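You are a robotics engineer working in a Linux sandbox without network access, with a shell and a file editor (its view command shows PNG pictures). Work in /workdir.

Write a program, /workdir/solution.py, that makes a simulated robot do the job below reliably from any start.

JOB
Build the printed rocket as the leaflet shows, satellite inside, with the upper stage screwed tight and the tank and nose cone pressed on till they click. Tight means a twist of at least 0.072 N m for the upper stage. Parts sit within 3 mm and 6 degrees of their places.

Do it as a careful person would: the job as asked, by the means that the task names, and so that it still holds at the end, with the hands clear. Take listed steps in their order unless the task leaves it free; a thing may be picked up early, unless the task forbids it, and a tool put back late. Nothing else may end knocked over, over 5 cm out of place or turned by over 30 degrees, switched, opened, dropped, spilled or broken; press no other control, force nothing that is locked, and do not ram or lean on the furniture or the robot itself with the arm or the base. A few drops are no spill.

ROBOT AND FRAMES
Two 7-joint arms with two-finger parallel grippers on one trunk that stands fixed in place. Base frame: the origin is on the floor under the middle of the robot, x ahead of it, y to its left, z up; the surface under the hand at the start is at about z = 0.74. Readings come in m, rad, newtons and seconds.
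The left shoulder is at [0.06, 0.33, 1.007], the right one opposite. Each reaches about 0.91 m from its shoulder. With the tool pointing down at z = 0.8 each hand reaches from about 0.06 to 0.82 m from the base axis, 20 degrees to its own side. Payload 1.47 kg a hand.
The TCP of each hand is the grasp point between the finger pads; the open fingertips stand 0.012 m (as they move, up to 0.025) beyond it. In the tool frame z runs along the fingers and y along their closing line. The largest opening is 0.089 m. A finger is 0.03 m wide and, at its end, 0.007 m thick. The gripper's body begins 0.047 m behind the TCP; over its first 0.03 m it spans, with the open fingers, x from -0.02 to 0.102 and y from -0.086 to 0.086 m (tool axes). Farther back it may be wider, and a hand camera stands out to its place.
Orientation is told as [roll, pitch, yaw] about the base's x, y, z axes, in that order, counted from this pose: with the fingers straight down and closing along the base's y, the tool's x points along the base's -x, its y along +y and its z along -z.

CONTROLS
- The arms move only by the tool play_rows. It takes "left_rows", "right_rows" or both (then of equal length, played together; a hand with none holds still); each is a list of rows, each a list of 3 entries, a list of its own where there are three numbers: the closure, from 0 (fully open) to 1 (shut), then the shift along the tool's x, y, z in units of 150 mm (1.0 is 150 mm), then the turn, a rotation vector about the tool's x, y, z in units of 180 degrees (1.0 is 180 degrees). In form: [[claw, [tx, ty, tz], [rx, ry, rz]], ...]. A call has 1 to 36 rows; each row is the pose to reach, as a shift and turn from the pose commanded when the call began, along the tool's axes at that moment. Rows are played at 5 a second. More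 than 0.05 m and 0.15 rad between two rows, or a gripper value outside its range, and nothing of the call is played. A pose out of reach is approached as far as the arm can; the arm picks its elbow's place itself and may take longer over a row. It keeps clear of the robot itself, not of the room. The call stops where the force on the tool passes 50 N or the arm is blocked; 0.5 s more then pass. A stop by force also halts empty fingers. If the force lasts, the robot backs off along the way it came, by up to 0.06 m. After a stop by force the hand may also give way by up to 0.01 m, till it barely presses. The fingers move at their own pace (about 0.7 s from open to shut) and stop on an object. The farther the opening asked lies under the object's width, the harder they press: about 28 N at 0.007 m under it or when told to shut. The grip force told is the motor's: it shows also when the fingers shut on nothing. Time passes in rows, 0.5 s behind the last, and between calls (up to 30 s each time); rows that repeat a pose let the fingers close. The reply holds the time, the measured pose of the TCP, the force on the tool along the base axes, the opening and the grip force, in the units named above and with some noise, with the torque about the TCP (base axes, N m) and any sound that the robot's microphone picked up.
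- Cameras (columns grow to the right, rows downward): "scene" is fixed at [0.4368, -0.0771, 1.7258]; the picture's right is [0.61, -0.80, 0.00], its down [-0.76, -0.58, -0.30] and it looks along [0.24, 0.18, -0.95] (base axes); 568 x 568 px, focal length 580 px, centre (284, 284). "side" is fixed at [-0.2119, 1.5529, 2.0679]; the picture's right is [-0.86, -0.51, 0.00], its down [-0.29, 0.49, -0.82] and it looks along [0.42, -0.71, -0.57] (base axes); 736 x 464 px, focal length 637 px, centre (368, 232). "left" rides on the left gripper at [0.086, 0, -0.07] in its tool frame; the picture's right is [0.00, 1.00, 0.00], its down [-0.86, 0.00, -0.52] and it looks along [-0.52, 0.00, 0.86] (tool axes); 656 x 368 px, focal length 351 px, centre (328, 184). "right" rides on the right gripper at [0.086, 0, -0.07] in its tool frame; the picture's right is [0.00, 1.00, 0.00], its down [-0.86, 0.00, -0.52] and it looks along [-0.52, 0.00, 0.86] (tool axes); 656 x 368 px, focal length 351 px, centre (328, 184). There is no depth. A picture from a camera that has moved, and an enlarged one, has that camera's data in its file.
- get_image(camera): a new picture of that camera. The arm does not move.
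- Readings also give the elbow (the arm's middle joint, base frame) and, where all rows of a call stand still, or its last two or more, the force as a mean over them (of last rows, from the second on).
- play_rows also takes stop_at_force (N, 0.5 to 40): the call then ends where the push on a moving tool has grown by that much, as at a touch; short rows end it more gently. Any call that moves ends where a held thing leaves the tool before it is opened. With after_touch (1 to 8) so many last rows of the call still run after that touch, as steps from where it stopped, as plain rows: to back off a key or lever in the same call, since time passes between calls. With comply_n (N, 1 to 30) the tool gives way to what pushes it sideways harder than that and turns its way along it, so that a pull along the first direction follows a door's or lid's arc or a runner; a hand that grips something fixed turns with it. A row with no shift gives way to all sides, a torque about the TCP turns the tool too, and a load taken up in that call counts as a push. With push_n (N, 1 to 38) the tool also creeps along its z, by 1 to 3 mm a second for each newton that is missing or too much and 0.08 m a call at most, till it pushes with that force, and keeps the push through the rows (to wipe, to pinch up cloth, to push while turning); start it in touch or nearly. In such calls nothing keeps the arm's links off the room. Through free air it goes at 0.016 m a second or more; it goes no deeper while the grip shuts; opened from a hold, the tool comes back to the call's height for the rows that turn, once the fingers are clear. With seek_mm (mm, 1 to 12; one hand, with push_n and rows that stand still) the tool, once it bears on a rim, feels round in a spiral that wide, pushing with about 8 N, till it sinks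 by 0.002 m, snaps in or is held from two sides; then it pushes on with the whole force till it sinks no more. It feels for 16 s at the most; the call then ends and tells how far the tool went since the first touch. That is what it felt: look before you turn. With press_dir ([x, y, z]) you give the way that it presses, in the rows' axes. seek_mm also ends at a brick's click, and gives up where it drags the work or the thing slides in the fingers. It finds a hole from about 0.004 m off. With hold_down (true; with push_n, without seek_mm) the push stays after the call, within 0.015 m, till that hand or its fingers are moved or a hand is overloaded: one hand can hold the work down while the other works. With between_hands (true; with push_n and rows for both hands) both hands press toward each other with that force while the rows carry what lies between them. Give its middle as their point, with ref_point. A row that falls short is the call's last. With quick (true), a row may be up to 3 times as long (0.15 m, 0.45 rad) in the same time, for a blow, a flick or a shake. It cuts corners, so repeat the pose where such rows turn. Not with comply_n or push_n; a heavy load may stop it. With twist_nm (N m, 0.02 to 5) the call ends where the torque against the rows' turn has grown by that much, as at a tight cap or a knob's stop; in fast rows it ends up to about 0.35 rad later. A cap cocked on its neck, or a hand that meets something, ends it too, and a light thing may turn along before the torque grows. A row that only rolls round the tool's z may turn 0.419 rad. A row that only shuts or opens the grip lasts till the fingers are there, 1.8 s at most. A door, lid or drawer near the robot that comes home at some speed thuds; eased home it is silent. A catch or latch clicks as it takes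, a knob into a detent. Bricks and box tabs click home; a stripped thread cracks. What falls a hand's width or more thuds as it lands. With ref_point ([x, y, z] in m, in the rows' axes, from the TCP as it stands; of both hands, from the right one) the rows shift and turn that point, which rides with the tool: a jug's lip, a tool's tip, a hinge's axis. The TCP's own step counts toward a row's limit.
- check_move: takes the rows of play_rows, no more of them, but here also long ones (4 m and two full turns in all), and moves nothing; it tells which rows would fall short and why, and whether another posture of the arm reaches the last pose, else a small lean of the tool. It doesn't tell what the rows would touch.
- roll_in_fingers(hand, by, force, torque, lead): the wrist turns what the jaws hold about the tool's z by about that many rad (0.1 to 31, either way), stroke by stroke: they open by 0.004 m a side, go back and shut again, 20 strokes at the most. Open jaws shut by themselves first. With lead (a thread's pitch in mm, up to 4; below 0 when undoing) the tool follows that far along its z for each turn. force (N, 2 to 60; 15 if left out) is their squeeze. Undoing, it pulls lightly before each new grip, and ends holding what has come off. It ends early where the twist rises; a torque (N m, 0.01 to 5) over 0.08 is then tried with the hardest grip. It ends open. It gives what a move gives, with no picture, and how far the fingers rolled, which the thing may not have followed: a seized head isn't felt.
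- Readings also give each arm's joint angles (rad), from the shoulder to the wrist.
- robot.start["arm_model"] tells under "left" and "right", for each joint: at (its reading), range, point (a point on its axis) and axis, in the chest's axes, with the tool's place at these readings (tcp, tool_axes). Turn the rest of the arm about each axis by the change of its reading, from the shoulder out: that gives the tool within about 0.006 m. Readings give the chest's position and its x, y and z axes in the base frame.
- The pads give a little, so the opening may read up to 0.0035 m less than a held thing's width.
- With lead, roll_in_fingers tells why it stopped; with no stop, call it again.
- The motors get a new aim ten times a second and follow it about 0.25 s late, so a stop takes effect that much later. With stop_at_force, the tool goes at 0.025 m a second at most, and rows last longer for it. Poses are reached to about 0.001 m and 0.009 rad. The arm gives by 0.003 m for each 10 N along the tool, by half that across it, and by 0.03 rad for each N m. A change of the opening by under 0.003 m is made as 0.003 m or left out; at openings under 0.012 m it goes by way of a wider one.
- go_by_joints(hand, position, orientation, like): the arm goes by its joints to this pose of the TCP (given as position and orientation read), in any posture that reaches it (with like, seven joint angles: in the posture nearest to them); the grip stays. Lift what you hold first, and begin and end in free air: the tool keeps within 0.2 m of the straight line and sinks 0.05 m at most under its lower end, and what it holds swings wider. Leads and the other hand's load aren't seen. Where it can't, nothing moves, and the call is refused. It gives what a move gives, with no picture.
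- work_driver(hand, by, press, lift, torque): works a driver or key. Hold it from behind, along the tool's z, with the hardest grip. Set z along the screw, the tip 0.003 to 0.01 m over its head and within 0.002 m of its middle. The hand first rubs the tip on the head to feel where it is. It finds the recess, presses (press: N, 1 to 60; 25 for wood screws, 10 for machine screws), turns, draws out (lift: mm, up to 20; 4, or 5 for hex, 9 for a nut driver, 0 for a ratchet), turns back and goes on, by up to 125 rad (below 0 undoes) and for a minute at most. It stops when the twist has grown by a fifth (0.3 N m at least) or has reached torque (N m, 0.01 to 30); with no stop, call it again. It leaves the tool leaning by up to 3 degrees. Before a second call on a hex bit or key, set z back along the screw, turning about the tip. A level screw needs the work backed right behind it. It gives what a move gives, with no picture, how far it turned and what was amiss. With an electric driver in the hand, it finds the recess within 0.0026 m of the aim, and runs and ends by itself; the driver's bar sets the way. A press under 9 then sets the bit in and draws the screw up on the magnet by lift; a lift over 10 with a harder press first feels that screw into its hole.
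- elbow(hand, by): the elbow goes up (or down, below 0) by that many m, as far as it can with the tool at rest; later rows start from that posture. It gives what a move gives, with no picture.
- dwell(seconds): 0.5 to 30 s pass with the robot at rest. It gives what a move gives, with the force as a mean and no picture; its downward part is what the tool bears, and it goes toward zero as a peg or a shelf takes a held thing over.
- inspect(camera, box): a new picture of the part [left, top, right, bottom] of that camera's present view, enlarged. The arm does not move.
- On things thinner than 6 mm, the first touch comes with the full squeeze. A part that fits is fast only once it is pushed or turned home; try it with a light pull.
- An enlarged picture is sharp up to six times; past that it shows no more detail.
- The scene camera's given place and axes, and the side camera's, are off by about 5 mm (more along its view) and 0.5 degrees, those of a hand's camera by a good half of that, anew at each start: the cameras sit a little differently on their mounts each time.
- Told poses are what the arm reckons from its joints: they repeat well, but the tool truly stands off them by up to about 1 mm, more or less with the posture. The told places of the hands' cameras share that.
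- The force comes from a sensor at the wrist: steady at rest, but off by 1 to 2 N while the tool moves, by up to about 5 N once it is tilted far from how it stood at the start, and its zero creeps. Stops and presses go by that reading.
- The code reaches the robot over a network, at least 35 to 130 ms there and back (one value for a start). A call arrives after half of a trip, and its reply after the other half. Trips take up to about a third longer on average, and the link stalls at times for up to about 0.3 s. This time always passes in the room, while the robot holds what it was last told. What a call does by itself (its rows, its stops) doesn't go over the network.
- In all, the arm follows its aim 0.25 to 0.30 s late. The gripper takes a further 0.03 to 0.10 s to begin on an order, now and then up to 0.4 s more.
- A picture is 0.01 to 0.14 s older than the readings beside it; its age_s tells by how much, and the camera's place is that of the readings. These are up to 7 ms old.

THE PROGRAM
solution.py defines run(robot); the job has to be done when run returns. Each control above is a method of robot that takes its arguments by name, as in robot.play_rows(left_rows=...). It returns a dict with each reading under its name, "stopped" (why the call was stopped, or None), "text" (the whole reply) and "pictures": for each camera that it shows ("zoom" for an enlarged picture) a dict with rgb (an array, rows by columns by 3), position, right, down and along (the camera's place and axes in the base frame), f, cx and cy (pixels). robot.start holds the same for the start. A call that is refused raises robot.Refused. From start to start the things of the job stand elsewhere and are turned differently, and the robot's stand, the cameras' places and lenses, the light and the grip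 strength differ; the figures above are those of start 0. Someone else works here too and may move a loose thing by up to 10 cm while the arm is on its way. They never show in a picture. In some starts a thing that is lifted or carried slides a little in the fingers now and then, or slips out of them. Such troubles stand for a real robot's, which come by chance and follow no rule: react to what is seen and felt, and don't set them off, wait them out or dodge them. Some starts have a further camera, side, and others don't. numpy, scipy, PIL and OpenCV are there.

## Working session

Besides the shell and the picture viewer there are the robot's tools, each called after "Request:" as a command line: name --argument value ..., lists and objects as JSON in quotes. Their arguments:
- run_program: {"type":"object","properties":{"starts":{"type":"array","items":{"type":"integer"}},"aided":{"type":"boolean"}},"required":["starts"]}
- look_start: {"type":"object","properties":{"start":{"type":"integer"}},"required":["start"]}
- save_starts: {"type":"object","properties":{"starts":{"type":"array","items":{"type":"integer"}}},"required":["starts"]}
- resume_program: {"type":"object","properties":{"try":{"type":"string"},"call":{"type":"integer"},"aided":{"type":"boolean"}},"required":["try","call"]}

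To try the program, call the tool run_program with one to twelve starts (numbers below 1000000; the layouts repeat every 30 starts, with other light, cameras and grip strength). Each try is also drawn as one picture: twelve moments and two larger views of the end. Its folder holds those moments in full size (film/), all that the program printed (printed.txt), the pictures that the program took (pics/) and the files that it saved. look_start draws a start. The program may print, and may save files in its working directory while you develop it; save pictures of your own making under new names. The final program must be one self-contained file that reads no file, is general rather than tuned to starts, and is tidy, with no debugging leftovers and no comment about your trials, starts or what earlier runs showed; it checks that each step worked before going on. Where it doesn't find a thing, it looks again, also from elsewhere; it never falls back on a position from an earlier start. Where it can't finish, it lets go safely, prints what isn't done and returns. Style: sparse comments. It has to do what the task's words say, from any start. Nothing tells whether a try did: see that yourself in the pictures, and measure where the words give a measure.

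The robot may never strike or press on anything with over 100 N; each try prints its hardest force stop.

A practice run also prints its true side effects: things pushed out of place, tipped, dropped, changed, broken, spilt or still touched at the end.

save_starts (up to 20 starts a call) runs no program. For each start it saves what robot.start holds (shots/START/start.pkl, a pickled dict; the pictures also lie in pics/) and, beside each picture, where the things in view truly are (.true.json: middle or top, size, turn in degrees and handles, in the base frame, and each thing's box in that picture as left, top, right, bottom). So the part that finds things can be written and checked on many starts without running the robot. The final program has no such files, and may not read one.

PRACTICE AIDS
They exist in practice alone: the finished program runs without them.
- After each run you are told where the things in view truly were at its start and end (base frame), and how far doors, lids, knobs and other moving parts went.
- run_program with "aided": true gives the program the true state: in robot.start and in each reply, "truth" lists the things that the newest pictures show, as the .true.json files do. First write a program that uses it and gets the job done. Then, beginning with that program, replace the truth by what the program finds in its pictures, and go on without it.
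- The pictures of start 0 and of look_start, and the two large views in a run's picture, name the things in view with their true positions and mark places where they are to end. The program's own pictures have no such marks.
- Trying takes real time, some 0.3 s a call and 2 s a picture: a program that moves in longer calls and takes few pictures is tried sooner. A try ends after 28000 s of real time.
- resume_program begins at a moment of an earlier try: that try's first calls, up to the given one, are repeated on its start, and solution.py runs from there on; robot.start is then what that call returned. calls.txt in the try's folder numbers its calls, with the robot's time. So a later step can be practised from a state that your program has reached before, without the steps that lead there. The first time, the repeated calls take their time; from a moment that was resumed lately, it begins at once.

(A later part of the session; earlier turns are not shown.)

```bash
cd /workdir && cat src/s3_vision.py
```

```text
# ---------------------------------------------------------------- vision

SWELL = 0.5
FAINTEST = {COLLAR: 0.05, FIN: 0.15, BOOSTER: 0.15, UPPER: 0.15}
LOOKALIKE = {CONE: FIN, UPPER: BOOSTER}
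LEANS = [turn((np.cos(a), np.sin(a), 0), tilt * DEG) for a in np.arange(12) * np.pi / 6 for tilt in (7, 11)]


def ramp(x, low, high):
    return np.clip((x - low) / (high - low), 0, 1)


def paint(image, hull, value):
    return cv2.fillConvexPoly(image, np.round(hull).astype(np.int32), value)


class View:
    """A picture with its camera. `blockers` are (mesh, pose) pairs that may hide things."""

    def __init__(self, picture, correction=np.eye(4), blockers=()):
        self.T = frame(picture['position'], [picture[k] for k in ('right', 'down', 'along')]) @ correction
        self.f, self.centre = float(picture['f']), np.array([picture['cx'], picture['cy']]) - 0.5
        self.rgb = np.asarray(picture['rgb'], np.float32) + 4
        self.size = np.array(self.rgb.shape[1::-1])
        self.tone = cv2.GaussianBlur(np.sqrt(self.rgb), (0, 0), 0.9)
        self.grain = np.median(norm(self.tone[:, 2:] - self.tone[:, :-2])) / 2
        self.blockers = list(blockers)

    @cached_property
    def colours(self):
        """How much each pixel looks like each colour of the kit."""
        r, g, b = np.log(cv2.GaussianBlur(self.rgb, (0, 0), 0.7)).transpose(2, 0, 1)
        light, warmth = b - np.median(b), r - b - np.percentile(r - b, 70)
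        plain = ramp(np.abs(r - b - 0.2), 0.7, 0.5)
        return {'red': ramp(r - g, 0.5, 0.8) * ramp(g - b, 0.7, 0.45),
                'orange': ramp(r - g, 0.4, 0.6) * ramp(g - b, 0.45, 0.7),
                'yellow': ramp(r - g, 0.6, 0.45) * ramp(g - b, 0.7, 1.0),
                'blue': ramp(b - r, 0.3, 0.6),
                'white': ramp(light, 0.1, 0.35) * plain,
                'black': ramp(light, -0.4, -0.7) * plain,
                'grey': ramp(warmth, -0.1, -0.2) * ramp(np.abs(light + 0.15), 0.6, 0.4) * plain}

    @cached_property
    def ridges(self):
        """Sharp edges as two channels that tell their direction, modulo a half turn. Soft shadows drop out."""
        dy, dx = np.gradient(self.tone, axis=(0, 1))
        doubled = ((dx + 1j * dy) ** 2).sum(axis=2)
        slope = np.sqrt(np.abs(doubled)).astype(np.float32)
        sharp = slope - cv2.morphologyEx(slope, cv2.MORPH_OPEN, np.ones((5, 5)))
        doubled *= ramp(sharp, self.grain, self.grain + 0.3) / (slope ** 2 + 1e-9)
        return np.dstack([doubled.real, doubled.imag]).astype(np.float32)

    def stain(self, kind):
        return np.max([self.colours[c] for c in kind.colours], axis=0).astype(np.float32)

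    def pixels(self, local):
        return local[..., :2] / np.maximum(local[..., 2:], 0.005) * self.f + self.centre

    def project(self, points):
        return self.pixels(apply(inv(self.T), points))

    def shows(self, px, margin=3):
        return ((px > margin) & (px < self.size - 1 - margin)).all(axis=-1)

    def scale(self, point):
        """Pixels per metre at a point."""
        return self.f / max(0.02, apply(inv(self.T), point)[2])

    def window(self, point, radius):
        """The box of pixels, shaped like the picture, that holds a ball around a point."""
        half = np.minimum(max(31, radius * self.scale(point)) * self.size / self.size[1], self.size / 2)
        px = np.clip(self.project(point), half, self.size - half)
        return [int(v) for v in np.r_[px - half, px + half]]

    def ground(self, px, z):
        ray = self.T[:3, :3] @ np.r_[(px - self.centre) / self.f, 1]
        return self.T[:3, 3] + ray * (z - self.T[2, 3]) / min(ray[2], -1e-3)

    def silhouette(self, points, T):
        return cv2.convexHull(self.project(apply(T, points)).astype(np.float32))[:, 0]

    def outline(self, mesh, T, density, others=()):
        """Visible edge points of a mesh (in its own frame), their normals in the picture and their outer sides."""
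        M = inv(self.T) @ T
        edges, outer = mesh.outline(inv(M)[:3, 3])
        a, b = self.pixels(apply(M, mesh.vertices))[edges.T]
        length = norm(b - a) * ((np.maximum(a, b) > 0) & (np.minimum(a, b) < self.size)).all(axis=1) + 1e-9
        ends = np.cumsum(length)
        spacing = max(min(150, mesh.radius * self.scale(apply(T, mesh.middle))) / density, ends[-1] / 3000)
        s = np.arange(spacing / 2, ends[-1], spacing)
        k = np.searchsorted(ends, s)
        t = ((ends[k] - s) / length[k])[:, None]
        points = mesh.vertices[edges[k, 0]] * t + mesh.vertices[edges[k, 1]] * (1 - t)
        normals = (b - a)[k, ::-1] * (-1, 1) / length[k, None]
        local = apply(M, points)
        seen = self.shows(self.pixels(local)) & (local[:, 2] > 0.02)
        for other, U in [(mesh, T), *self.blockers, *others]:
            seen[seen] = ~other.hides(inv(self.T) @ U, local[seen])
        return points[seen], normals[seen], outer[k[seen]]

    def share_seen(self, thing, others=()):
        local = apply(inv(self.T) @ thing.T, thing.mesh.points[::5])
        seen = self.shows(self.pixels(local))
        for other, U in [*self.blockers, *others]:
            seen &= ~other.hides(inv(self.T) @ U, local)
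        return seen.mean()

    def edges(self, px, normals, reach):
        """Distance along each normal to the nearest clear edge, and how clear that edge is."""
        s = np.arange(-int(2 * reach) - 5, int(2 * reach) + 6)
        grid, along = px[:, None] + s[:, None] * normals[:, None], normals[:, None, ::-1] * (-1, 1)
        profile = np.mean([cv2.remap(self.tone, (grid + o * along).astype(np.float32), None, cv2.INTER_LINEAR,
                                     borderMode=cv2.BORDER_REPLICATE) for o in range(-2, 3)], axis=0)
        slope = norm(profile[:, 2:] - profile[:, :-2]) / 2
        left, mid, right, s = slope[:, 2:-4], slope[:, 3:-3], slope[:, 4:-2], s[4:-4]
        sharp = mid - np.minimum(slope[:, :-6], slope[:, 6:])
        clear = ramp(sharp, self.grain, self.grain + 0.2 + 0.05 * reach) * (mid >= right) * (mid > left)
        best = np.arange(len(px)), (clear * np.exp(-0.5 * (s / reach) ** 2)).argmax(axis=1)
        between = 0.5 * (left - right)[best] / np.minimum((left - 2 * mid + right)[best], -1e-6)
        return s[best[1]] + np.clip(between, -0.5, 0.5), clear[best]


def agreement(view, mesh, T, others=(), tolerance=0.25 * MM):
    """For each visible edge point of a mesh, how well the picture bears it out (0 to 1)."""
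    points, normals, _ = view.outline(mesh, T, 45, others)
    if len(points) < 25:
        return np.zeros(25)
    slack = max(0.7, tolerance * view.scale(apply(T, mesh.middle)))
    offset, clear = view.edges(view.project(apply(T, points)), normals, slack)
    return ramp(clear, 0, 0.6) * np.exp(-0.5 * (offset / slack) ** 2)


def evidence(view, mesh, T, others=(), tolerance=0.25 * MM):
    """A measure for rival poses, which unlike the mean agreement does not favour one that shows few edges."""
    return (agreement(view, mesh, T, others, tolerance) - 0.3).sum()


def misfit(view, mesh, T, pivot, others, reach):
    """For each edge point: how it moves with the pose, how far off the picture's edge is, and its weight."""
    points, normals, outer = view.outline(mesh, T, 50, others)
    if len(points) < 25:
        return np.zeros((0, 7)), np.zeros(0), np.zeros(0)
    within = max(1.0, max(0.25 * MM, reach) * view.scale(pivot[:3, 3]))
    M = inv(view.T) @ pivot
    arms = apply(inv(pivot) @ T, points)
    local = apply(M, arms)
    offset, clear = view.edges(view.pixels(local), normals, within)
    slope = np.c_[normals, -(normals * local[:, :2]).sum(1) / local[:, 2]] * view.f / local[:, 2:] @ M[:3, :3]
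    weight = clear / (1 + (offset / (0.6 * within)) ** 2) / within ** 2
    return np.c_[slope, np.cross(arms, slope), outer], offset, weight


def fit(views, mesh, T, spread, axes=np.eye(3), others=(), reach=3 * MM):
    """Refines a pose on the edges in one picture, or in a list of them.

    `spread` tells how far off the given pose may be: mm along and degrees about `axes`.
    Shading and blur make a contour look a little wide or narrow, which is fitted along.
    """
    views = views if isinstance(views, list) else [views]
    expected, pivot = T, pose(apply(T, mesh.middle), axes)
    stiffness = 1 / np.r_[spread * np.repeat([MM, DEG], 3), SWELL] ** 2
    for step in range(12):
        misfits = [misfit(view, mesh, T, pivot, others, reach * 0.7 ** step) for view in views]
        J, offset, weight = map(np.concatenate, zip(*misfits))
        if not len(J):
            break
        drift = np.r_[to_twist(inv(pivot) @ T @ inv(expected) @ pivot), 0]
        change = np.linalg.solve(J.T @ (J * weight[:, None]) + np.diag(stiffness),
                                 J.T @ (weight * offset) - stiffness * drift)
        T = pivot @ from_twist(change[:6]) @ inv(pivot) @ T
    return T


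def match(view, mesh, poses, reach, stain, others=()):
    """Slides each pose across the picture; returns (score, pose) pairs, the best first."""
    middle = apply(poses[0], mesh.middle)
    cell = np.clip(mesh.radius / 32, 0.7 * MM, 2.5 * MM)
    zoom, half, play = 1 / (cell * view.scale(middle)), int(1.3 * mesh.radius / cell) + 4, int(reach / cell) + 1
    origin = view.project(middle)
    ridges = cv2.GaussianBlur(view.ridges, (0, 0), 1 / zoom) * np.hypot(1, 0.7 / zoom)
    features = cv2.warpAffine(np.dstack([ridges, stain]),
                              np.c_[np.eye(2) * zoom, half + play - origin * zoom], (2 * (half + play) + 1,) * 2)
    found = []
    for T in poses:
        points, normals, _ = view.outline(mesh, T, 20, others)
        if len(points) < 15:
            continue
        template = np.zeros((2 * half + 1, 2 * half + 1, 3), np.float32)
        u, v = np.clip(np.round((view.project(apply(T, points)) - origin) * zoom + half), 0, 2 * half).astype(int).T
        wanted = (normals @ (1, 1j)) ** 2 / len(points)
        np.add.at(template[..., :2], (v, u), np.c_[wanted.real, wanted.imag])
        hull = (view.silhouette(mesh.vertices, T) - origin) * zoom + half
        inside = paint(np.zeros(template.shape[:2], np.float32), hull, 1)
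        around = cv2.dilate(inside, np.ones((7, 7))) - inside
        template[..., 2] = 0.5 * (inside / max(1, inside.sum()) - around / max(1, around.sum()))
        _, score, _, place = cv2.minMaxLoc(cv2.matchTemplate(features.astype(np.float32), template, cv2.TM_CCORR))
        centre = apply(T, mesh.middle)
        moved = view.ground(view.project(centre) + (np.array(place) - play) / zoom, centre[2]) - centre
        found.append((score, pose(moved) @ T))
    return sorted(found, key=lambda f: -f[0])


def best_spin(view, kind, T, others=()):
    """The pose turned about its axis to where a round body's slots, key or rail fit best."""
    span = 32 if kind is BOOSTER else 88
    return max((T @ turn(EZ, a * DEG) for a in range(-span, span + 1, 4)),
               key=lambda U: evidence(view, kind.mesh, U, others, 0.6 * MM))


def set_on(point, mesh, T):
    """The pose shifted so that the mesh rests on a point of the floor."""
    return pose(point - np.r_[apply(T, mesh.middle)[:2], apply(T, mesh.vertices)[:, 2].min()]) @ T


def resting_poses(kind, rest, point):
    yaws = [0] if abs(rest[2, 2]) > 0.99 else np.arange(0, 360, 12)
    yaws = {TRAY: np.arange(0, 180, 4), FIN: np.arange(0, 360, 10), BOOSTER: np.arange(0, 360, 12)}.get(kind, yaws)
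    return [set_on(point, kind.mesh, turn(EZ, yaw * DEG) @ rest) for yaw in yaws]


def settle(view, kind, T, others=(), level=2.0, mesh=None):
    """Fits a resting thing from a close guess; `level` tells how well its height is known (mm)."""
    mesh, tilt = mesh or kind.mesh, 0.2 * level if abs(T[2, 2]) > 0.995 else 4
    spread = (10, 10, level, tilt, tilt, 15)
    T = fit(view, mesh, T, spread, others=others, reach=np.clip(mesh.radius / 20, 2.5 * MM, 5 * MM))
    if mesh in (STAND.mesh, TANK.mesh, BOOSTER.mesh):
        T = fit(view, mesh, best_spin(view, kind, T, others), spread, others=others, reach=1.5 * MM)
    return Thing(kind, T, agreement(view, mesh, T, others).mean(), mesh)


def contrast(view, thing, stain):
    """How much more of its colour there is inside a thing's outline than around it."""
    hull = view.silhouette(thing.mesh.vertices, thing.T)
    inside = paint(np.zeros(stain.shape, np.uint8), hull, 1)
    around = cv2.dilate(inside, np.ones((9, 9))) - cv2.dilate(inside, np.ones((3, 3)))
    return (stain * inside).sum() / max(inside.sum(), cv2.contourArea(hull), 1) - cv2.mean(stain, around)[0]


def identify(view, kind, point, others, stain):
    """The likeliest pose of a thing near a point of the floor, with its score."""
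    guesses = [guess for rest in kind.rests for guess in
               match(view, kind.mesh, resting_poses(kind, rest, point), 0.8 * kind.mesh.radius, stain, others)[:2]]
    top = max([score for score, _ in guesses], default=0)
    things = [settle(view, kind, T, others) for score, T in guesses if score > max(0.45, 0.8 * top)]
    rated = [(t.quality + 0.4 * min(0.6, contrast(view, t, stain)) + 0.1 * (t.tilt < 0.1), t)
             for t in things if view.share_seen(t, others) > 0.45]
    rivals = [pair for pair in rated if pair[0] > max(score for score, _ in rated) - 0.15]
    return max(rivals, default=(0, None),
               key=lambda pair: evidence(view, kind.mesh, pair[1].T, others) * (1.25 if pair[1].tilt < 0.1 else 1))


def detect(view, counts, area, floor=lambda point: TABLE, known=()):
    """Finds up to so many things of each kind within an area (x0, x1, y0, y1) of the table."""
    rays = np.dstack([*np.meshgrid(*[(np.arange(n) - c) / view.f for n, c in zip(view.size, view.centre)]),
                      np.ones(view.size[::-1])]) @ view.T[:3, :3].T
    lengths = (TABLE + 0.03 - view.T[2, 3]) / np.minimum(rays[..., 2:], -1e-3)
    x, y, _ = (view.T[:3, 3] + rays * lengths).transpose(2, 0, 1)
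    free = ((x > area[0]) & (x < area[1]) & (y > area[2]) & (y < area[3])).astype(np.float32)
    others, found = [(thing.mesh, thing.T) for thing in known], []

    def blank(image, thing):
        for shell in thing.mesh.shells[thing.kind is STAND:]:
            paint(image, view.silhouette(np.concatenate(shell.rings) * MM, thing.T), 0)

    for thing in known:
        blank(free, thing)
    scale = view.scale(view.ground(view.size / 2, TABLE))
    for kind, count in counts.items():
        stain, radius, rated = view.stain(kind), kind.mesh.radius * scale, []
        left, surround = stain * free, cv2.blur(stain, (int(3 * radius),) * 2)
        edged = 1 if kind is TRAY else ramp(cv2.blur(norm(view.ridges) * free, (int(radius) + 1,) * 2) * radius, 0, 3)
        for _ in range(30 if kind is COLLAR else count + 4):
            _, strength, _, px = cv2.minMaxLoc((cv2.blur(left, (int(0.5 * radius) + 1,) * 2) - surround) * edged)
            if strength < FAINTEST.get(kind, 0.3) or sum(score > 0.9 for score, _ in rated) == count:
                break
            cv2.circle(left, px, int(0.7 * radius), 0, -1)
            point = view.ground(np.array(px), TABLE + kind.mesh.middle[2])
            point[2] = floor(point)
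            score, thing = identify(view, kind, point, others, stain)
            rivals = [t for _, t in rated]
            if score > 0.75 and LOOKALIKE.get(kind) in counts:
                rival_score, rival = identify(view, LOOKALIKE[kind], point, others, stain)
                rivals += [rival] * bool(rival_score > score)
            if score > 0.75 and all(norm(thing.middle - t.middle) > 0.6 * kind.mesh.radius for t in rivals):
                blank(left, thing)
                rated.append((score, thing))
        for _, thing in sorted(rated, key=lambda pair: -pair[0])[:count]:
            found.append(thing)
            if kind is not TRAY:
                others.append((thing.mesh, thing.T))
                blank(free, thing)
    return found


def tangent_planes(view, thing, neighbours):
    """Planes (normal, offset) through the camera that touch the patch of a thing's colour near its place."""
    mask = (view.stain(thing.kind) > 0.5).astype(np.uint8)
    for other in neighbours:
        if other.kind.colours[0] == thing.kind.colours[0]:
            paint(mask, view.silhouette(other.mesh.vertices, other.T), 0)
    _, labels = cv2.connectedComponents(cv2.morphologyEx(mask, cv2.MORPH_OPEN, np.ones((3, 3))))
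    px, label = np.argwhere(labels)[:, ::-1], labels[labels > 0]
    radii = norm(px - view.project(thing.middle)) / view.scale(thing.middle) / thing.mesh.radius
    px = px[np.isin(label, label[radii < 0.8]) & (radii < 2.2)]
    if len(px) < 30:
        return np.zeros((0, 4))
    angles = np.arange(16) * np.pi / 8
    outward = np.c_[np.cos(angles), np.sin(angles)]
    normals = np.c_[outward, -((px - view.centre) @ outward.T).max(axis=0) / view.f] @ view.T[:3, :3].T
    normals /= norm(normals)[:, None]
    return np.c_[normals, normals @ view.T[:3, 3]]


def poses_between(planes, mesh, count=10):
    """Distinct poses, of any orientation, in which a mesh just fits between planes."""
    normals, offsets = planes[:, :3], planes[:, 3]
    turns = Rotation.random(8000, 0).as_matrix()
    corners = mesh.vertices[::len(mesh.vertices) // 80 + 1]
    room = offsets - np.array([(normals @ R @ corners.T).max(axis=1) for R in turns])
    places = room @ np.linalg.pinv(normals).T
    excess = places @ normals.T - room
    poses = []
    for k in np.argsort(np.abs(np.minimum(excess, 4 * MM)).sum(axis=1))[:300]:
        T = pose(places[k], turns[k])
        if len(poses) < count and all(apart(T, U)[1] > 25 * DEG for U in poses):
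            poses.append(T)
    return poses


def tumbled_poses(views, thing, others):
    """Poses of any orientation that match one picture, each at the distance that suits the other pictures."""
    mesh = thing.mesh
    poses = [thing.T] + [turned_about(thing.middle, pose(axes=R), thing.T) for R in Rotation.random(150, 0).as_matrix()]
    for view in views:
        for _, T in match(view, mesh, poses, 0.025, view.stain(thing.kind), others)[:3]:
            ray = unit(apply(T, mesh.middle) - view.T[:3, 3])
            yield max((pose(ray * distance * MM) @ T for distance in range(-30, 31, 5)),
                      key=lambda U: sum(evidence(v, mesh, U, others, 1.5 * MM) for v in views if v is not view))


def pose_from_all_sides(views, thing, neighbours, others):
    """The pose that several pictures bear out best, and how well they do."""
    mesh, planes = thing.mesh, np.concatenate([tangent_planes(view, thing, neighbours) for view in views])
    twins = [other.middle for other in neighbours if other.kind is thing.kind]
    T, guesses = thing.T, [thing.T, *tumbled_poses(views, thing, others)]
    guesses += poses_between(planes, mesh) if len(planes) > 16 else []
    for _ in range(4):
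        poses = [fit(views, mesh, guess, (5, 5, 5, 12, 12, 12), others=others, reach=4 * MM) for guess in guesses]
        poses = [U for U in poses if all(norm(apply(U, mesh.middle) - twin) > 8 * MM for twin in twins)]
        T = max([T, *poses], key=lambda U: sum(evidence(view, mesh, U, others) for view in views))
        quality = np.median([agreement(view, mesh, T, others).mean() for view in views])
        if quality > 0.6:
            break
        guesses = [shift(z=rise) @ turned_about(apply(T, mesh.middle), lean, T)
                   for lean, rise in product(LEANS[1::4], (0, 8 * MM))]
    return T, quality


def mount_error(views, sightings):
    """A hand camera's offset on its mount, from poses of the stand as seen from several sides."""
    points = STAND.mesh.vertices[::25]
    first = sightings[0]
    sightings = [T @ turn(EZ, np.pi * (T[:3, 0] @ first[:3, 0] < 0)) for T in sightings]

    def residuals(x):
        stand = pose((first[0, 3] + x[6], first[1, 3] + x[7], TABLE)) @ turn(EZ, bearing(first[:3, 0]) + x[8])
        misses = [apply(view.T @ from_twist(x[:6]) @ inv(view.T) @ T, points) - apply(stand, points)
                  for view, T in zip(views, sightings)]
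        return np.r_[np.ravel(misses) / MM, x[:3] / (4 * MM), x[3:6] / (0.4 * DEG)]

    return from_twist(least_squares(residuals, np.zeros(9), x_scale=MM).x[:6])
```

```bash
cd /workdir && cat src/s4_arm.py src/s5_plan.py
```

```text
# ---------------------------------------------------------------- arms

DOWN = pose(axes=np.diag([-1.0, 1.0, -1.0]))
OPEN = 0.0888


class Setback(Exception):
    """A step did not work out; the robot is fit to go on."""


def fingertip(width):
    """How far the fingertips stand beyond the TCP; they swing forward as they close."""
    return np.sqrt(0.055 ** 2 - (width / 2 - 0.009) ** 2) - 0.030


@lru_cache(None)
def gripper(width_mm):
    """Boxes (x0, x1, y0, y1, z0, z1 in mm) around the hand, those of the fingers first."""
    half, tip = width_mm / 2, fingertip(width_mm * MM) / MM
    finger = [(16, half, half + 7, tip - 40, tip), (9, half, half + 14, tip - 42, tip - 9),
              (14, half, half + 19, -55, tip - 40), (7, half, half + 32, -75, tip - 49),
              (7, half, 54 + 0.39 * width_mm, -75, tip - 60)]
    return [(-x, x, *sorted((s * y0, s * y1)), z0, z1) for x, y0, y1, z0, z1 in finger for s in (1, -1)] + [
        (-28, 28, -53, 53, -100, -47), (-39, 39, -53, 53, -200, -85),
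        (30, 114, -13, 13, -130, -67), (-59, -30, -18, 18, -121, -83)]


@lru_cache(None)
def finger_mesh(width_mm):
    return Mesh(*[block(*box) for box in gripper(width_mm)[:6]])


@lru_cache(None)
def gripper_points(width_mm):
    grids = [product(*[np.linspace(a, b, int((b - a) / 9) + 2) for a, b in np.reshape(box, (3, 2))])
             for box in gripper(width_mm)]
    return np.array([point for grid in grids for point in grid]) * MM


class Chain:
    """One arm's kinematics, from the model that the robot tells."""

    def __init__(self, model, chest):
        self.at, self.limits = np.array(model['at']), np.array(model['range'])
        self.points = apply(chest, model['point'])
        self.axes = np.array([unit(a) for a in model['axis']]) @ chest[:3, :3].T
        self.tool = chest @ frame(model['tcp'], model['tool_axes'])
        self.shoulder = self.points[0]
        self.side = np.sign(self.shoulder[1])

    def forward(self, q):
        """The tool's pose, and each joint's place and axis."""
        R, t = np.eye(3), np.zeros(3)
        points, axes = np.empty((7, 3)), np.empty((7, 3))
        for i, step in enumerate(rot(self.axes * (q - self.at)[:, None])):
            points[i], axes[i] = R @ self.points[i] + t, R @ self.axes[i]
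            R = R @ step
            t = points[i] - R @ self.points[i]
        return pose(t, R) @ self.tool, points, axes

    def solve(self, T, seed):
        """Joint angles for a pose, with the third joint left as in the seed; None if out of range."""
        q, free = np.array(seed, float), [0, 1, 3, 4, 5, 6]
        for _ in range(25):
            now, points, axes = self.forward(q)
            error = np.r_[T[:3, 3] - now[:3, 3], 0.3 * rotvec(T[:3, :3] @ now[:3, :3].T)]
            if np.abs(error).max() < 2e-4:
                q = wrap(q)
                margin = min((q - self.limits[:, 0]).min(), (self.limits[:, 1] - q).min())
                return q if margin > 0.1 and q[3] > 0.6 else None
            J = np.c_[np.cross(axes, now[:3, 3] - points), 0.3 * axes][free].T
            step = J.T @ np.linalg.solve(J @ J.T + 1e-4 * np.eye(6), error)
            q[free] += step / max(1.0, np.abs(step).max() / 0.6)
        return None

    def postures(self, T):
        """Elbow-up postures that reach a pose, the plainest first."""
        wrist = apply(T, (0, 0, -0.247)) - self.shoulder
        if not 0.18 < norm(wrist) < 0.73:
            return
        for swivel in (0.0, -0.6, 0.6, -1.1, 1.1):
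            seed = np.array([-self.side * bearing(wrist), 0.5, swivel, 1.6, 0, 1.1, 0])
            seed[6] = -self.side * bearing(self.forward(seed)[0][:3, :3].T @ T[:3, 0])
            q = self.solve(T, seed)
            if q is not None:
                yield q

    def reaches(self, *poses):
        """A posture for the first pose from which the others are a short move away, or None."""
        for q in self.postures(poses[0]):
            rest = [self.solve(T, q) for T in poses[1:]]
            if all(other is not None and np.abs(other - q).max() < 1.0 for other in rest):
                return q
        return None


class Arm:
    def __init__(self, robot, readings, name):
        self.robot, self.readings, self.name = robot, readings, name
        self.chain = Chain(readings['arm_model'][name], frame(readings['chest position'], readings['chest axes']))
        self.aim, self.claw = self.T, 0.0
        self.lens = View(robot.start['pictures'][name])
        self.mount = inv(self.T) @ self.lens.T
        self.correction, self.calibrated = np.eye(4), False
        self.load, self.grasp, self.grip_width = None, None, 0.0
        self.parked, self.clicked = False, False

    def reading(self, what):
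        return np.array(self.readings[f'{self.name}_{what}'], float)

    @property
    def T(self):
        axes = Rotation.from_euler('xyz', self.reading('orientation')).as_matrix()
        return pose(self.reading('position'), axes) @ DOWN

    @property
    def joints(self):
        return self.reading('joint angles')

    @property
    def width(self):
        return float(np.clip(self.reading('width'), 0, OPEN))

    @property
    def holding(self):
        return self.load is not None and self.width > max(0.45 * self.grip_width, (1 - self.claw) * OPEN + 1.5 * MM)

    @property
    def held(self):
        """The load as a thing in the room. `grasp` is the tool's pose in the load's frame."""
        return Thing(self.load, self.T @ inv(self.grasp))

    def call(self, control, **arguments):
        try:
            reply = getattr(self.robot, control)(**arguments)
        except self.robot.Refused as refusal:
            raise Setback(f'{control} was refused: {refusal}') from refusal
        self.readings.update({k: v for k, v in reply.items() if k.startswith(('left_', 'right_'))})
        self.clicked |= any(sound in str(reply.get('heard')) for sound in ('snap', 'click'))
        return reply

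    def arrived(self, reply, target):
        """Keeps track of the commanded pose, from which rows are counted, and of the load."""
        self.parked = False
        miss = to_twist(inv(target) @ self.T)
        self.aim = self.T if reply['stopped'] or norm(miss[:3]) > 3 * MM else target @ from_twist(miss / 2)
        if self.load and not self.holding:
            kind, self.load = self.load, None
            raise Setback(f'the {kind.name} slipped out of the fingers')
        return reply

    def follow(self, poses, **options):
        """Moves the tool through poses, one a row."""
        twists = [to_twist(inv(self.aim) @ T) for T in poses]
        rows = [[self.claw, list(twist[:3] / 0.15), list(twist[3:] / np.pi)] for twist in twists]
        return self.arrived(self.call('play_rows', **{f'{self.name}_rows': rows}, **options), poses[-1])

    def glide(self, target, step=0.03, rest=0, **options):
        """Moves the tool in a straight line, `step` metres a row."""
        twist = to_twist(inv(self.aim) @ target)
        count = int(min(36 - rest, max(norm(twist[:3]) / step, norm(twist[3:]) / 0.12) + 0.999)) or 1
        shares = [*np.arange(1, count + 1) / count, *[1] * rest]
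        return self.follow([self.aim @ from_twist(twist * share) for share in shares], **options)

    def rise(self, height, **options):
        return self.glide(shift(z=height) @ self.aim, **options)

    def swing_to(self, q, splits=2):
        """Goes by the joints to a posture, in shorter legs where the robot refuses the whole way."""
        target = self.chain.forward(q)[0]
        orientation = Rotation.from_matrix((target @ DOWN)[:3, :3]).as_euler('xyz')
        try:
            reply = self.call('go_by_joints', hand=self.name, position=list(target[:3, 3]),
                              orientation=list(orientation), like=list(q))
        except Setback:
            if not splits:
                raise
            reply = self.swing_to((self.joints + q) / 2, splits - 1)
            return reply if reply['stopped'] else self.swing_to(q, splits - 1)
        return self.arrived(reply, target)

    def set_width(self, width):
        self.claw = float(np.clip(1 - width / OPEN, 0, 1))
        return self.call('play_rows', **{f'{self.name}_rows': [[self.claw, [0, 0, 0], [0, 0, 0]]]})

    def look(self, point=None, radius=0.0):
        """A picture from the hand's camera, enlarged around a point if one is given."""
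        if point is None:
            picture = self.call('get_image', camera=self.name)['pictures'][self.name]
        else:
            self.lens.T = self.T @ self.mount @ self.correction
            picture = self.call('inspect', camera=self.name, box=self.lens.window(point, radius))['pictures']['zoom']
        return View(picture, self.correction, [(finger_mesh(round(self.width / MM)), self.T)])
# ---------------------------------------------------------------- planning

WALL = -0.61


def floor_level(things, points):
    """The height of the table, tray floor or stand's foot under points."""
    level = np.full(np.shape(points)[:-1], TABLE)
    for thing in things:
        if thing.kind in (TRAY, STAND):
            local = np.abs(apply(inv(thing.T), points)[..., :2])
            on = (local < (0.12, 0.11)).all(axis=-1) if thing.kind is TRAY else norm(local) < 0.065
            level = np.where(on, TABLE + (TRAY_FLOOR if thing.kind is TRAY else 11 * MM), level)
    return level


class Space:
    """What a hand has to keep clear of: things, the floor, the leaflet leaning back behind the trays, the wall."""

    def __init__(self, things, back, extra=(), slack=0.0):
        self.things, self.back, self.extra, self.slack = things, back, extra, slack
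        self.points = np.concatenate([[(9, 9, 9)], *[apply(t.T, t.mesh.points) for t in things], *extra])
        self.tree = cKDTree(self.points)

    def above_floor(self, points):
        return (points[:, 2] - floor_level(self.things, points)).min()

    def inside(self, points):
        leaflet = (self.back - points[:, 0]) * np.cos(28 * DEG) + (points[:, 2] - TABLE) * np.sin(28 * DEG)
        return min(leaflet.min(), points[:, 1].min() - WALL)

    def box_gap(self, T, boxes):
        local = apply(inv(T), self.points[norm(self.points - apply(T, (0, 0, -0.06))) < 0.16])[:, None]
        outside = np.maximum(np.maximum(boxes[..., 0] - local, local - boxes[..., 1]), 0)
        return np.sqrt((outside ** 2).sum(axis=2).min(initial=1.0)) - self.slack

    def hand_gaps(self, T, width):
        """The hand's distance from the nearest obstacle and from the floor."""
        boxes = np.reshape(gripper(round(width / MM)), (-1, 3, 2)) * MM
        corners = apply(T, boxes[:, range(3), list(product((0, 1), repeat=3))].reshape(-1, 3))
        return min(self.box_gap(T, boxes), self.inside(corners)), self.above_floor(corners)

    def jaw_gap(self, T, width):
        """The distance from what the pads sweep as they close to a width, so that they catch nothing else."""
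        half = width / 2 + 0.004
        return self.box_gap(T, np.array([[(-0.016, 0.016), (-half, half), (-0.04, fingertip(width))]]))

    def load_gap(self, mesh, T):
        points = apply(T, mesh.points[::3])
        return min(self.tree.query(points, distance_upper_bound=0.05)[0].min(),
                   self.above_floor(points), self.inside(points))

    def gap(self, arm, q, width):
        """The least clearance of arm, hand and load in a posture."""
        T, joints, _ = arm.chain.forward(q)
        limb = np.r_[np.linspace(joints[3], joints[5], 8), np.linspace(joints[5], joints[6], 4)]
        gaps = [self.tree.query(limb)[0].min(), self.above_floor(limb), self.inside(limb)]
        gaps = [min(gaps) - 0.065, *self.hand_gaps(T, width)]
        return min(gaps + [self.load_gap(arm.load.mesh, T @ inv(arm.grasp))] if arm.load else gaps)


def raised(chain, q, z):
    """The posture with the tool lifted to a height, drawn in toward the shoulder where it has to be."""
    T = chain.forward(q)[0]
    if T[2, 3] > z - 5 * MM:
        return q
    inward = unit((chain.shoulder - T[:3, 3]) * (1, 1, 0))
    for draw in np.arange(0, 0.15, 0.02):
        lifted = chain.solve(pose(inward * draw + EZ * (z - T[2, 3])) @ T, q)
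        if lifted is not None and np.abs(lifted - q).max() < 1.5:
            return lifted
    return q


def route(arm, goal, space, margin=12 * MM):
    """Postures that lead to a goal posture over the lowest clear path, or None."""
    start, width = arm.joints, arm.width
    ends = [(arm.chain.forward(q)[0][:3, 3], space.gap(arm, q, width)) for q in (start, goal)]

    def clear(q):
        here = arm.chain.forward(q)[0][:3, 3]
        needed = min(margin, *[gap - 0.3 * abs(gap) + 0.1 * norm((here - place)[:2]) for place, gap in ends])
        return space.gap(arm, q, width) >= needed

    def between(a, b):
        return np.linspace(a, b, int(norm((b - a)[:6]) * 30 + abs(b - a)[6] * 7) + 3)[1:-1]

    low = min(place[2] for place, _ in ends)
    for lift in (0, 0.02, 0.04, 0.06, 0.09, 0.12, 0.16, 0.2, 0.25):
        path = [start, raised(arm.chain, start, low + lift), raised(arm.chain, goal, low + lift), goal]
        legs = [(a, b) for a, b in zip(path, path[1:]) if a is not b]
        if all(clear(q) for a, b in legs for q in between(a, b)):
            return [b for _, b in legs]
    return None


Grasp = namedtuple('Grasp', 'cost G hold opening')


@lru_cache(None)
def grasp_poses(*holds):
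    return [(hold, pose(np.array(hold.point) * MM) @ turn(EY, hold.slant * DEG) @ turn(EZ, spin * DEG) @ DOWN
             @ turn(EY, pitch * DEG) @ shift(aside * MM, 0, hold.depth * MM - fingertip(hold.width * MM)))
            for hold in holds for spin, pitch, aside in product(hold.spins, hold.pitches, hold.asides)]


def drag_poses(thing, astride):
    """Ways to set the fingertips on top of a low thing: shut, or astride a round one, which then cannot roll."""
    flat, width = thing.kind in (FIN, COLLAR), 0.7 * thing.kind.holds[0].width * astride
    if astride if flat else abs(thing.T[2, 2]) > 0.5:
        return
    top = apply(thing.T, thing.mesh.middle * (flat, flat, 1))
    top[2] = apply(thing.T, thing.mesh.vertices)[:, 2].max() - 0.2 * width * MM
    for spin, pitch in product(range(0, 360, 180 if astride else 30), (0, -17, 17, -34, 34)):
        T = pose(top) @ turn(EZ, bearing(thing.T[:3, 2]) + spin * DEG) @ DOWN @ turn(EY, pitch * DEG)
        T = T @ shift(14 * MM * np.sign(pitch), 0, -fingertip(width * MM))
        yield Hold(None, 0, width, (), ()), inv(thing.T) @ T


def grasps(arm, thing, poses, space, down=-EZ):
    """Grasps of a thing that have room for the hand and point about `down`, the most convenient first."""
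    options = []
    for hold, G in poses:
        T = thing.T @ G
        tilt = angle_between(T[:3, 2], down)
        for spare in (14 * MM, 7 * MM) if tilt < 36 * DEG and space.jaw_gap(T, hold.width * MM) > 1.2 * MM else ():
            opening = min(hold.width * MM + spare, OPEN)
            gap, height = space.hand_gaps(T, opening)
            if gap > 1.2 * MM and height > -1.5 * MM:
                gap = min(gap, *[space.hand_gaps(T @ shift(z=-back), opening)[0] for back in (0.02, 0.045)])
                outward = unit((T[:3, 3] - arm.chain.shoulder)[:2])
                cost = (tilt / (12 * DEG) + 8 * MM / (gap + 0.1 * MM) + 4 * MM / spare
                        + 0.4 * apart(T, arm.T)[1] + 2 * ramp(-T[:2, 0] @ outward, 0.7, 1))
                if gap > 1.2 * MM:
                    options.append(Grasp(cost, G, hold, opening))
    return sorted(options, key=lambda grasp: grasp.cost)


def choose_grasp(arm, thing, poses, space, usable, down=-EZ):
    """A grasp that is usable for what follows, and the posture from which the hand comes in; or None."""
    whole, alone = Space([*space.things, thing], space.back, space.extra), Space([thing], 9)
    for grasp in grasps(arm, thing, poses, space, down)[:60]:
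        T = thing.T @ grasp.G
        hovers = (T @ shift(z=-back) for back in np.arange(0.04, 0.11, 0.01))
        hover = next((H for H in hovers
                      if min(*whole.hand_gaps(H, grasp.opening), alone.hand_gaps(H, 0)[0]) > 12 * MM), None)
        q = None if hover is None else arm.chain.reaches(hover, T, shift(z=0.025) @ T)
        if q is not None and whole.gap(arm, q, grasp.opening) > 8 * MM and usable(arm, grasp.G, grasp.hold.width * MM):
            return grasp, q
    return None


def slides(arms, thing, space, cell=5 * MM):
    """Ways (lists of shifts) for a thing to slide to where the fingers have room round it, the easiest first."""
    corners = apply(thing.T, thing.mesh.vertices)
    low, high, z = corners[:, 2].min(), corners[:, 2].max(), space.points[:, 2]
    near = (z > low + 2 * MM) & (z < max(high, low + 15 * MM)) & (norm(space.points - thing.middle) < 0.18)
    sides = ConvexHull(corners[:, :2]).equations
    outside = space.points[near, :2] @ sides[:, :2].T + sides[:, 2]
    up = max((rest[2, :3] for rest in thing.kind.rests), key=lambda up: up @ thing.T[2, :3])
    settled = swing(thing.T[:3, :3] @ up, EZ) @ thing.T
    ways_to_grip = grasp_poses(*thing.kind.holds, *thing.kind.passes, *thing.kind.makeshifts)

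    @lru_cache(None)
    def gap(i, j):
        return (outside - sides[:, :2] @ (i, j) * cell).max(axis=1).min(initial=1)

    def roomy(point):
        moved = Thing(thing.kind, set_on(np.r_[point[:2], floor_level(space.things, point)], thing.mesh, settled))
        tools = [(moved.T @ grasp.G, grasp.opening) for grasp in grasps(arms[0], moved, ways_to_grip, space)[:8]]
        return any(T[2, 2] < -0.95 and space.hand_gaps(T, opening)[0] > 4 * MM
                   and any(arm.chain.reaches(T) is not None for arm in arms) for T, opening in tools)

    queue, reached = [(0, [(0, 0)])], {(0, 0)}
    while queue:
        cost, way = heappop(queue)
        i, j = way[-1]
        if len(way) > 2 and (i + j) % 2 == 0 and gap(i, j) > 2 * MM and roomy(thing.middle + (i * cell, j * cell, 0)):
            yield [shift(i * cell, j * cell) for i, j in way[1:]]
        for step in product((i - 1, i, i + 1), (j - 1, j, j + 1)) if len(way) < 12 else ():
            if step not in reached and gap(*step) > min(gap(i, j), 1.5 * MM) - 0.5 * MM:
                reached.add(step)
                heappush(queue, (cost + np.hypot(step[0] - i, step[1] - j) + 2 * (gap(*step) < 3 * MM), way + [step]))
```

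```bash
cd /workdir && cat src/s6_job.py
```

```text
# ---------------------------------------------------------------- the workplace

SEARCH_ORDER = (TANK, CONE, FIN, SATELLITE, UPPER, BOOSTER, COLLAR)


def swivels(limit, step):
    return [turn(EZ, yaw * DEG) for yaw in range(-limit, limit + 1, step)]


def furnished(tray):
    """A tray with its walls and, in the left one, the sockets for fins and boosters."""
    T = upright(tray.T @ turn(EZ, np.pi * (tray.T[0, 0] < 0)))
    return Thing(TRAY, T, mesh=FIN_TRAY if T[1, 3] > 0 else SECTION_TRAY)


class Workplace:
    """Knows what is where, and moves the hands among it."""

    def __init__(self, robot):
        readings = dict(robot.start)
        self.arms = [Arm(robot, readings, name) for name in ('left', 'right')]
        self.trays, self.loose, self.rocket, self.mounted = [], [], None, []
        self.back, self.site = 0.9, np.array([0.42, 0.0, TABLE])
        self.scene_offset, self.towed, self.stale, self.misses = np.zeros(3), np.zeros(3), True, 0

    def other(self, arm):
        return self.arms[arm is self.arms[0]]

    def nearer_arm(self, point):
        return self.arms[int(point[1] < 0)]

    @property
    def things(self):
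        return self.loose + [self.rocket] if self.rocket else self.loose

    def space(self, arm, without=None):
        things, other = [t for t in self.trays + self.things if t is not without], self.other(arm)
        load = [apply(other.held.T, other.load.mesh.points)] if other.load and without is None else []
        return Space(things, self.back, [apply(other.T, gripper_points(round(other.width / MM))), *load])

    def around(self, thing):
        """The things that may hide a thing from a camera."""
        near = self.things + [arm.held for arm in self.arms if arm.load]
        return [(t.mesh, t.T) for t in near if 1e-6 < norm(t.middle - thing.middle) < 0.25]

    def floor(self, point):
        return float(floor_level(self.trays + self.things, point))

    # ------------------------------------------------------------ moving about

    def travel(self, arm, goal):
        path = route(arm, goal, self.space(arm))
        if path is None and arm.T[2, 3] < 1.0:
            arm.rise(0.1, stop_at_force=9)
            path = route(arm, goal, self.space(arm))
        if path is None:
            raise Setback('found no clear way')
        for q in path:
            if np.abs(q - arm.joints).max() < 0.3 and abs(q[2] - arm.joints[2]) < 0.1:
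                reply = arm.glide(arm.chain.forward(q)[0])
            else:
                reply = arm.swing_to(q)
            if reply['stopped']:
                raise Setback(f'stopped on the way: {reply["stopped"]}')

    def park(self, arm):
        if not arm.parked:
            side = arm.chain.side
            self.travel(arm, next(arm.chain.postures(shift(0.33, 0.45 * side, 1.03) @ turn(EZ, -1.2 * side) @ DOWN)))
            arm.parked = True

    def park_both(self):
        for arm in self.arms:
            self.park(arm)

    def view_from_above(self, point, distance, avoid, pitches):
        """Brings an empty hand's camera over a point, from a side other than those to avoid; returns the arm."""
        arm = self.nearer_arm(point)
        arm = self.other(arm) if arm.load else arm
        self.park(self.other(arm))
        space, options = self.space(arm), []
        for yaw, pitch in product(range(0, 360, 30), pitches):
            T = turn(EZ, yaw * DEG) @ DOWN @ turn(EY, pitch * DEG)
            camera = T @ arm.mount
            T[:3, 3] = point - distance * camera[:3, 2] - camera[:3, 3]
            q = next(arm.chain.postures(T), None)
            if q is not None and all(apart(T, U)[1] > 1.0 for U in avoid):
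                options.append((np.abs(q - arm.joints).max() + 3 * abs(q[2]) - pitch / 16, q))
        for _, q in sorted(options, key=lambda option: option[0]):
            if space.gap(arm, q, arm.width) > 0.03:
                self.travel(arm, q)
                return arm
        return None

    def views_of(self, point, distance, sides=2, pitches=(16, 0)):
        """Pictures of a point from several sides, each taken when it is asked for."""
        tried = []
        while len(tried) < sides and (arm := self.view_from_above(point, distance, tried, pitches)):
            tried.append(arm.T)
            yield arm.look()

    # ------------------------------------------------------------ finding things

    def scene(self, whole=None, point=None, radius=0.0):
        """The scene camera's picture, or a part of the whole one, enlarged."""
        if whole is None:
            picture = self.arms[0].call('get_image', camera='scene')['pictures']['scene']
        else:
            box = whole.window(point, radius)
            picture = self.arms[0].call('inspect', camera='scene', box=box)['pictures']['zoom']
        return View({**picture, 'position': picture['position'] + self.scene_offset})

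    def missing(self):
        placed = [kind for kind, _ in self.mounted] + [t.kind for t in self.loose] + [arm.load for arm in self.arms]
        return {kind: KIT[kind] - placed.count(kind) for kind in SEARCH_ORDER if KIT[kind] > placed.count(kind)}

    def gather(self, view, point, radius):
        """Adds the missing parts that a picture shows around a point."""
        area = point[0] - radius, min(point[0] + radius, self.back + 0.01), point[1] - radius, point[1] + radius
        self.loose += detect(view, self.missing(), area, self.floor, self.things)

    def survey(self):
        """Finds everything anew in the scene camera, with the arms out of its way."""
        self.park_both()
        whole, area = self.scene(), (0.25, 0.9, -0.55, 0.55)
        self.trays = [furnished(tray) for tray in detect(whole, {TRAY: 2}, area)] or self.trays
        if self.rocket is None:
            self.rocket = next(iter(detect(whole, {STAND: 1}, area)), None)
        if self.trays and not self.mounted:
            xs = np.concatenate([apply(t.T, t.mesh.vertices)[:, 0] for t in self.trays])
            self.back = max(xs.max(), self.rocket.T[0, 3] + 0.065 if self.rocket else 0)
            self.site[0] = np.clip(xs.min() - 0.115, 0.39, 0.47)
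        self.loose, self.stale = [], False
        tiles = [self.site + (x, y, 0) for x, y in product((-0.02, 0.24), (0, 0.24, -0.24, 0.46, -0.46))]
        for point in [tray.middle for tray in self.trays] + tiles:
            if self.missing() and whole.shows(whole.project(point), -50):
                self.gather(self.scene(whole, point, 0.18), point, 0.14)

    def on_rocket(self, thing):
        return norm((thing.middle - self.rocket.middle)[:2]) < 0.075

    def search_rocket(self, kind):
        """Looks whether a part has fallen on top of the rocket, where from afar it seems to lie on the foot."""
        doubtful = [t for t in self.loose if t.kind is kind and self.on_rocket(t)]
        if doubtful or kind in self.missing():
            top = EZ * self.rocket.mesh.vertices[:, 2].max()
            part, known = Thing(kind, self.rocket.T @ pose(top - kind.mesh.middle)), self.loose
            self.loose = [t for t in known if t not in doubtful]
            self.loose = self.loose + [part] if self.see_all_round(part) else known

    def search(self, kind):
        """Looks for the missing parts of a kind: with the scene camera, then with the hands' from several sides."""
        if self.stale:
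            self.survey()
        self.search_rocket(kind)
        places = sorted((t.middle for t in self.trays), key=lambda p: -p[1] if kind in (FIN, BOOSTER) else p[1])
        for place in places + [self.site + (x, y, 0) for x, y in product((-0.06, 0.2), (0, 0.24, -0.24, 0.48, -0.48))]:
            views = self.views_of(place, 0.3)
            while kind in self.missing() and (view := next(views, None)):
                self.gather(view, place, 0.16)

    def refind(self, view, thing, reach, level=0.7, turns=(np.eye(4),)):
        """Brings a resting thing's pose up to date if a picture shows it near the known one."""
        others, floor = self.around(thing), TABLE if thing.kind is STAND else self.floor(thing.middle)
        righting = swing(thing.T[:3, 2], EZ) if thing.tilt < 4 * DEG else np.eye(4)
        poses = [turned_about(thing.middle, R @ righting, thing.T) for R in turns]
        if abs(apply(thing.T, thing.mesh.vertices)[:, 2].min() - floor) < 8 * MM:
            poses = [set_on(np.r_[thing.middle[:2], floor], thing.mesh, T) for T in poses]
        for _, T in match(view, thing.mesh, poses, reach, view.stain(thing.kind), others)[:2]:
            seen = settle(view, thing.kind, T, others, level, thing.mesh)
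            if seen.quality > 0.5:
                thing.T, thing.quality = seen.T, seen.quality
                return True
        return False

    def see_all_round(self, thing):
        """Measures a part from three sides, however it has fallen; tells whether it is there."""
        views = list(self.views_of(thing.middle, 0.21, 3, (0,)))
        neighbours = [t for t in self.loose if t is not thing]
        neighbours += [Thing(kind, self.rocket.T @ seat) for kind, seat in self.mounted]
        T, quality = pose_from_all_sides(views, thing, neighbours, self.around(thing)) if views else (None, 0)
        if quality > 0.45:
            thing.T, thing.quality, thing.examined = T, quality, True
            self.look_round(views[-1], thing)
        return quality > 0.45

    def examine(self, thing):
        if not self.see_all_round(thing):
            self.lose(thing)
            raise Setback(f'the {thing.kind.name} is no longer where it was')

    def look_round(self, view, thing):
        """Brings what stands near a thing up to date."""
        for near in self.loose:
            if (near is not thing and not near.examined and norm(near.middle - thing.middle) < 0.1
                    and view.share_seen(near) > 0.8):
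                self.refind(view, near, 12 * MM)
        self.follow_trays(view, thing)

    def follow_trays(self, view, thing, shifts=()):
        """Refits the trays in view; the one under a thing may have slid along with it by one of some shifts."""
        for tray in self.trays:
            if view.share_seen(tray) > 0.25:
                others, under = self.around(tray), floor_level([tray], thing.middle) > TABLE
                poses = [fit(view, tray.mesh, step @ tray.T, (4, 4, 0.01, 0.01, 0.01, 0.7), others=others, reach=7 * MM)
                         for step in [np.eye(4), *(shifts if under else ())]]
                T = max(poses, key=lambda T: evidence(view, tray.mesh, T, others, 0.5 * MM))
                self.towed += (T - tray.T)[:3, 3] * bool(under and shifts)
                tray.T = T

    def lose(self, thing):
        self.loose = [t for t in self.loose if t is not thing]
        self.rocket = None if thing is self.rocket else self.rocket
```

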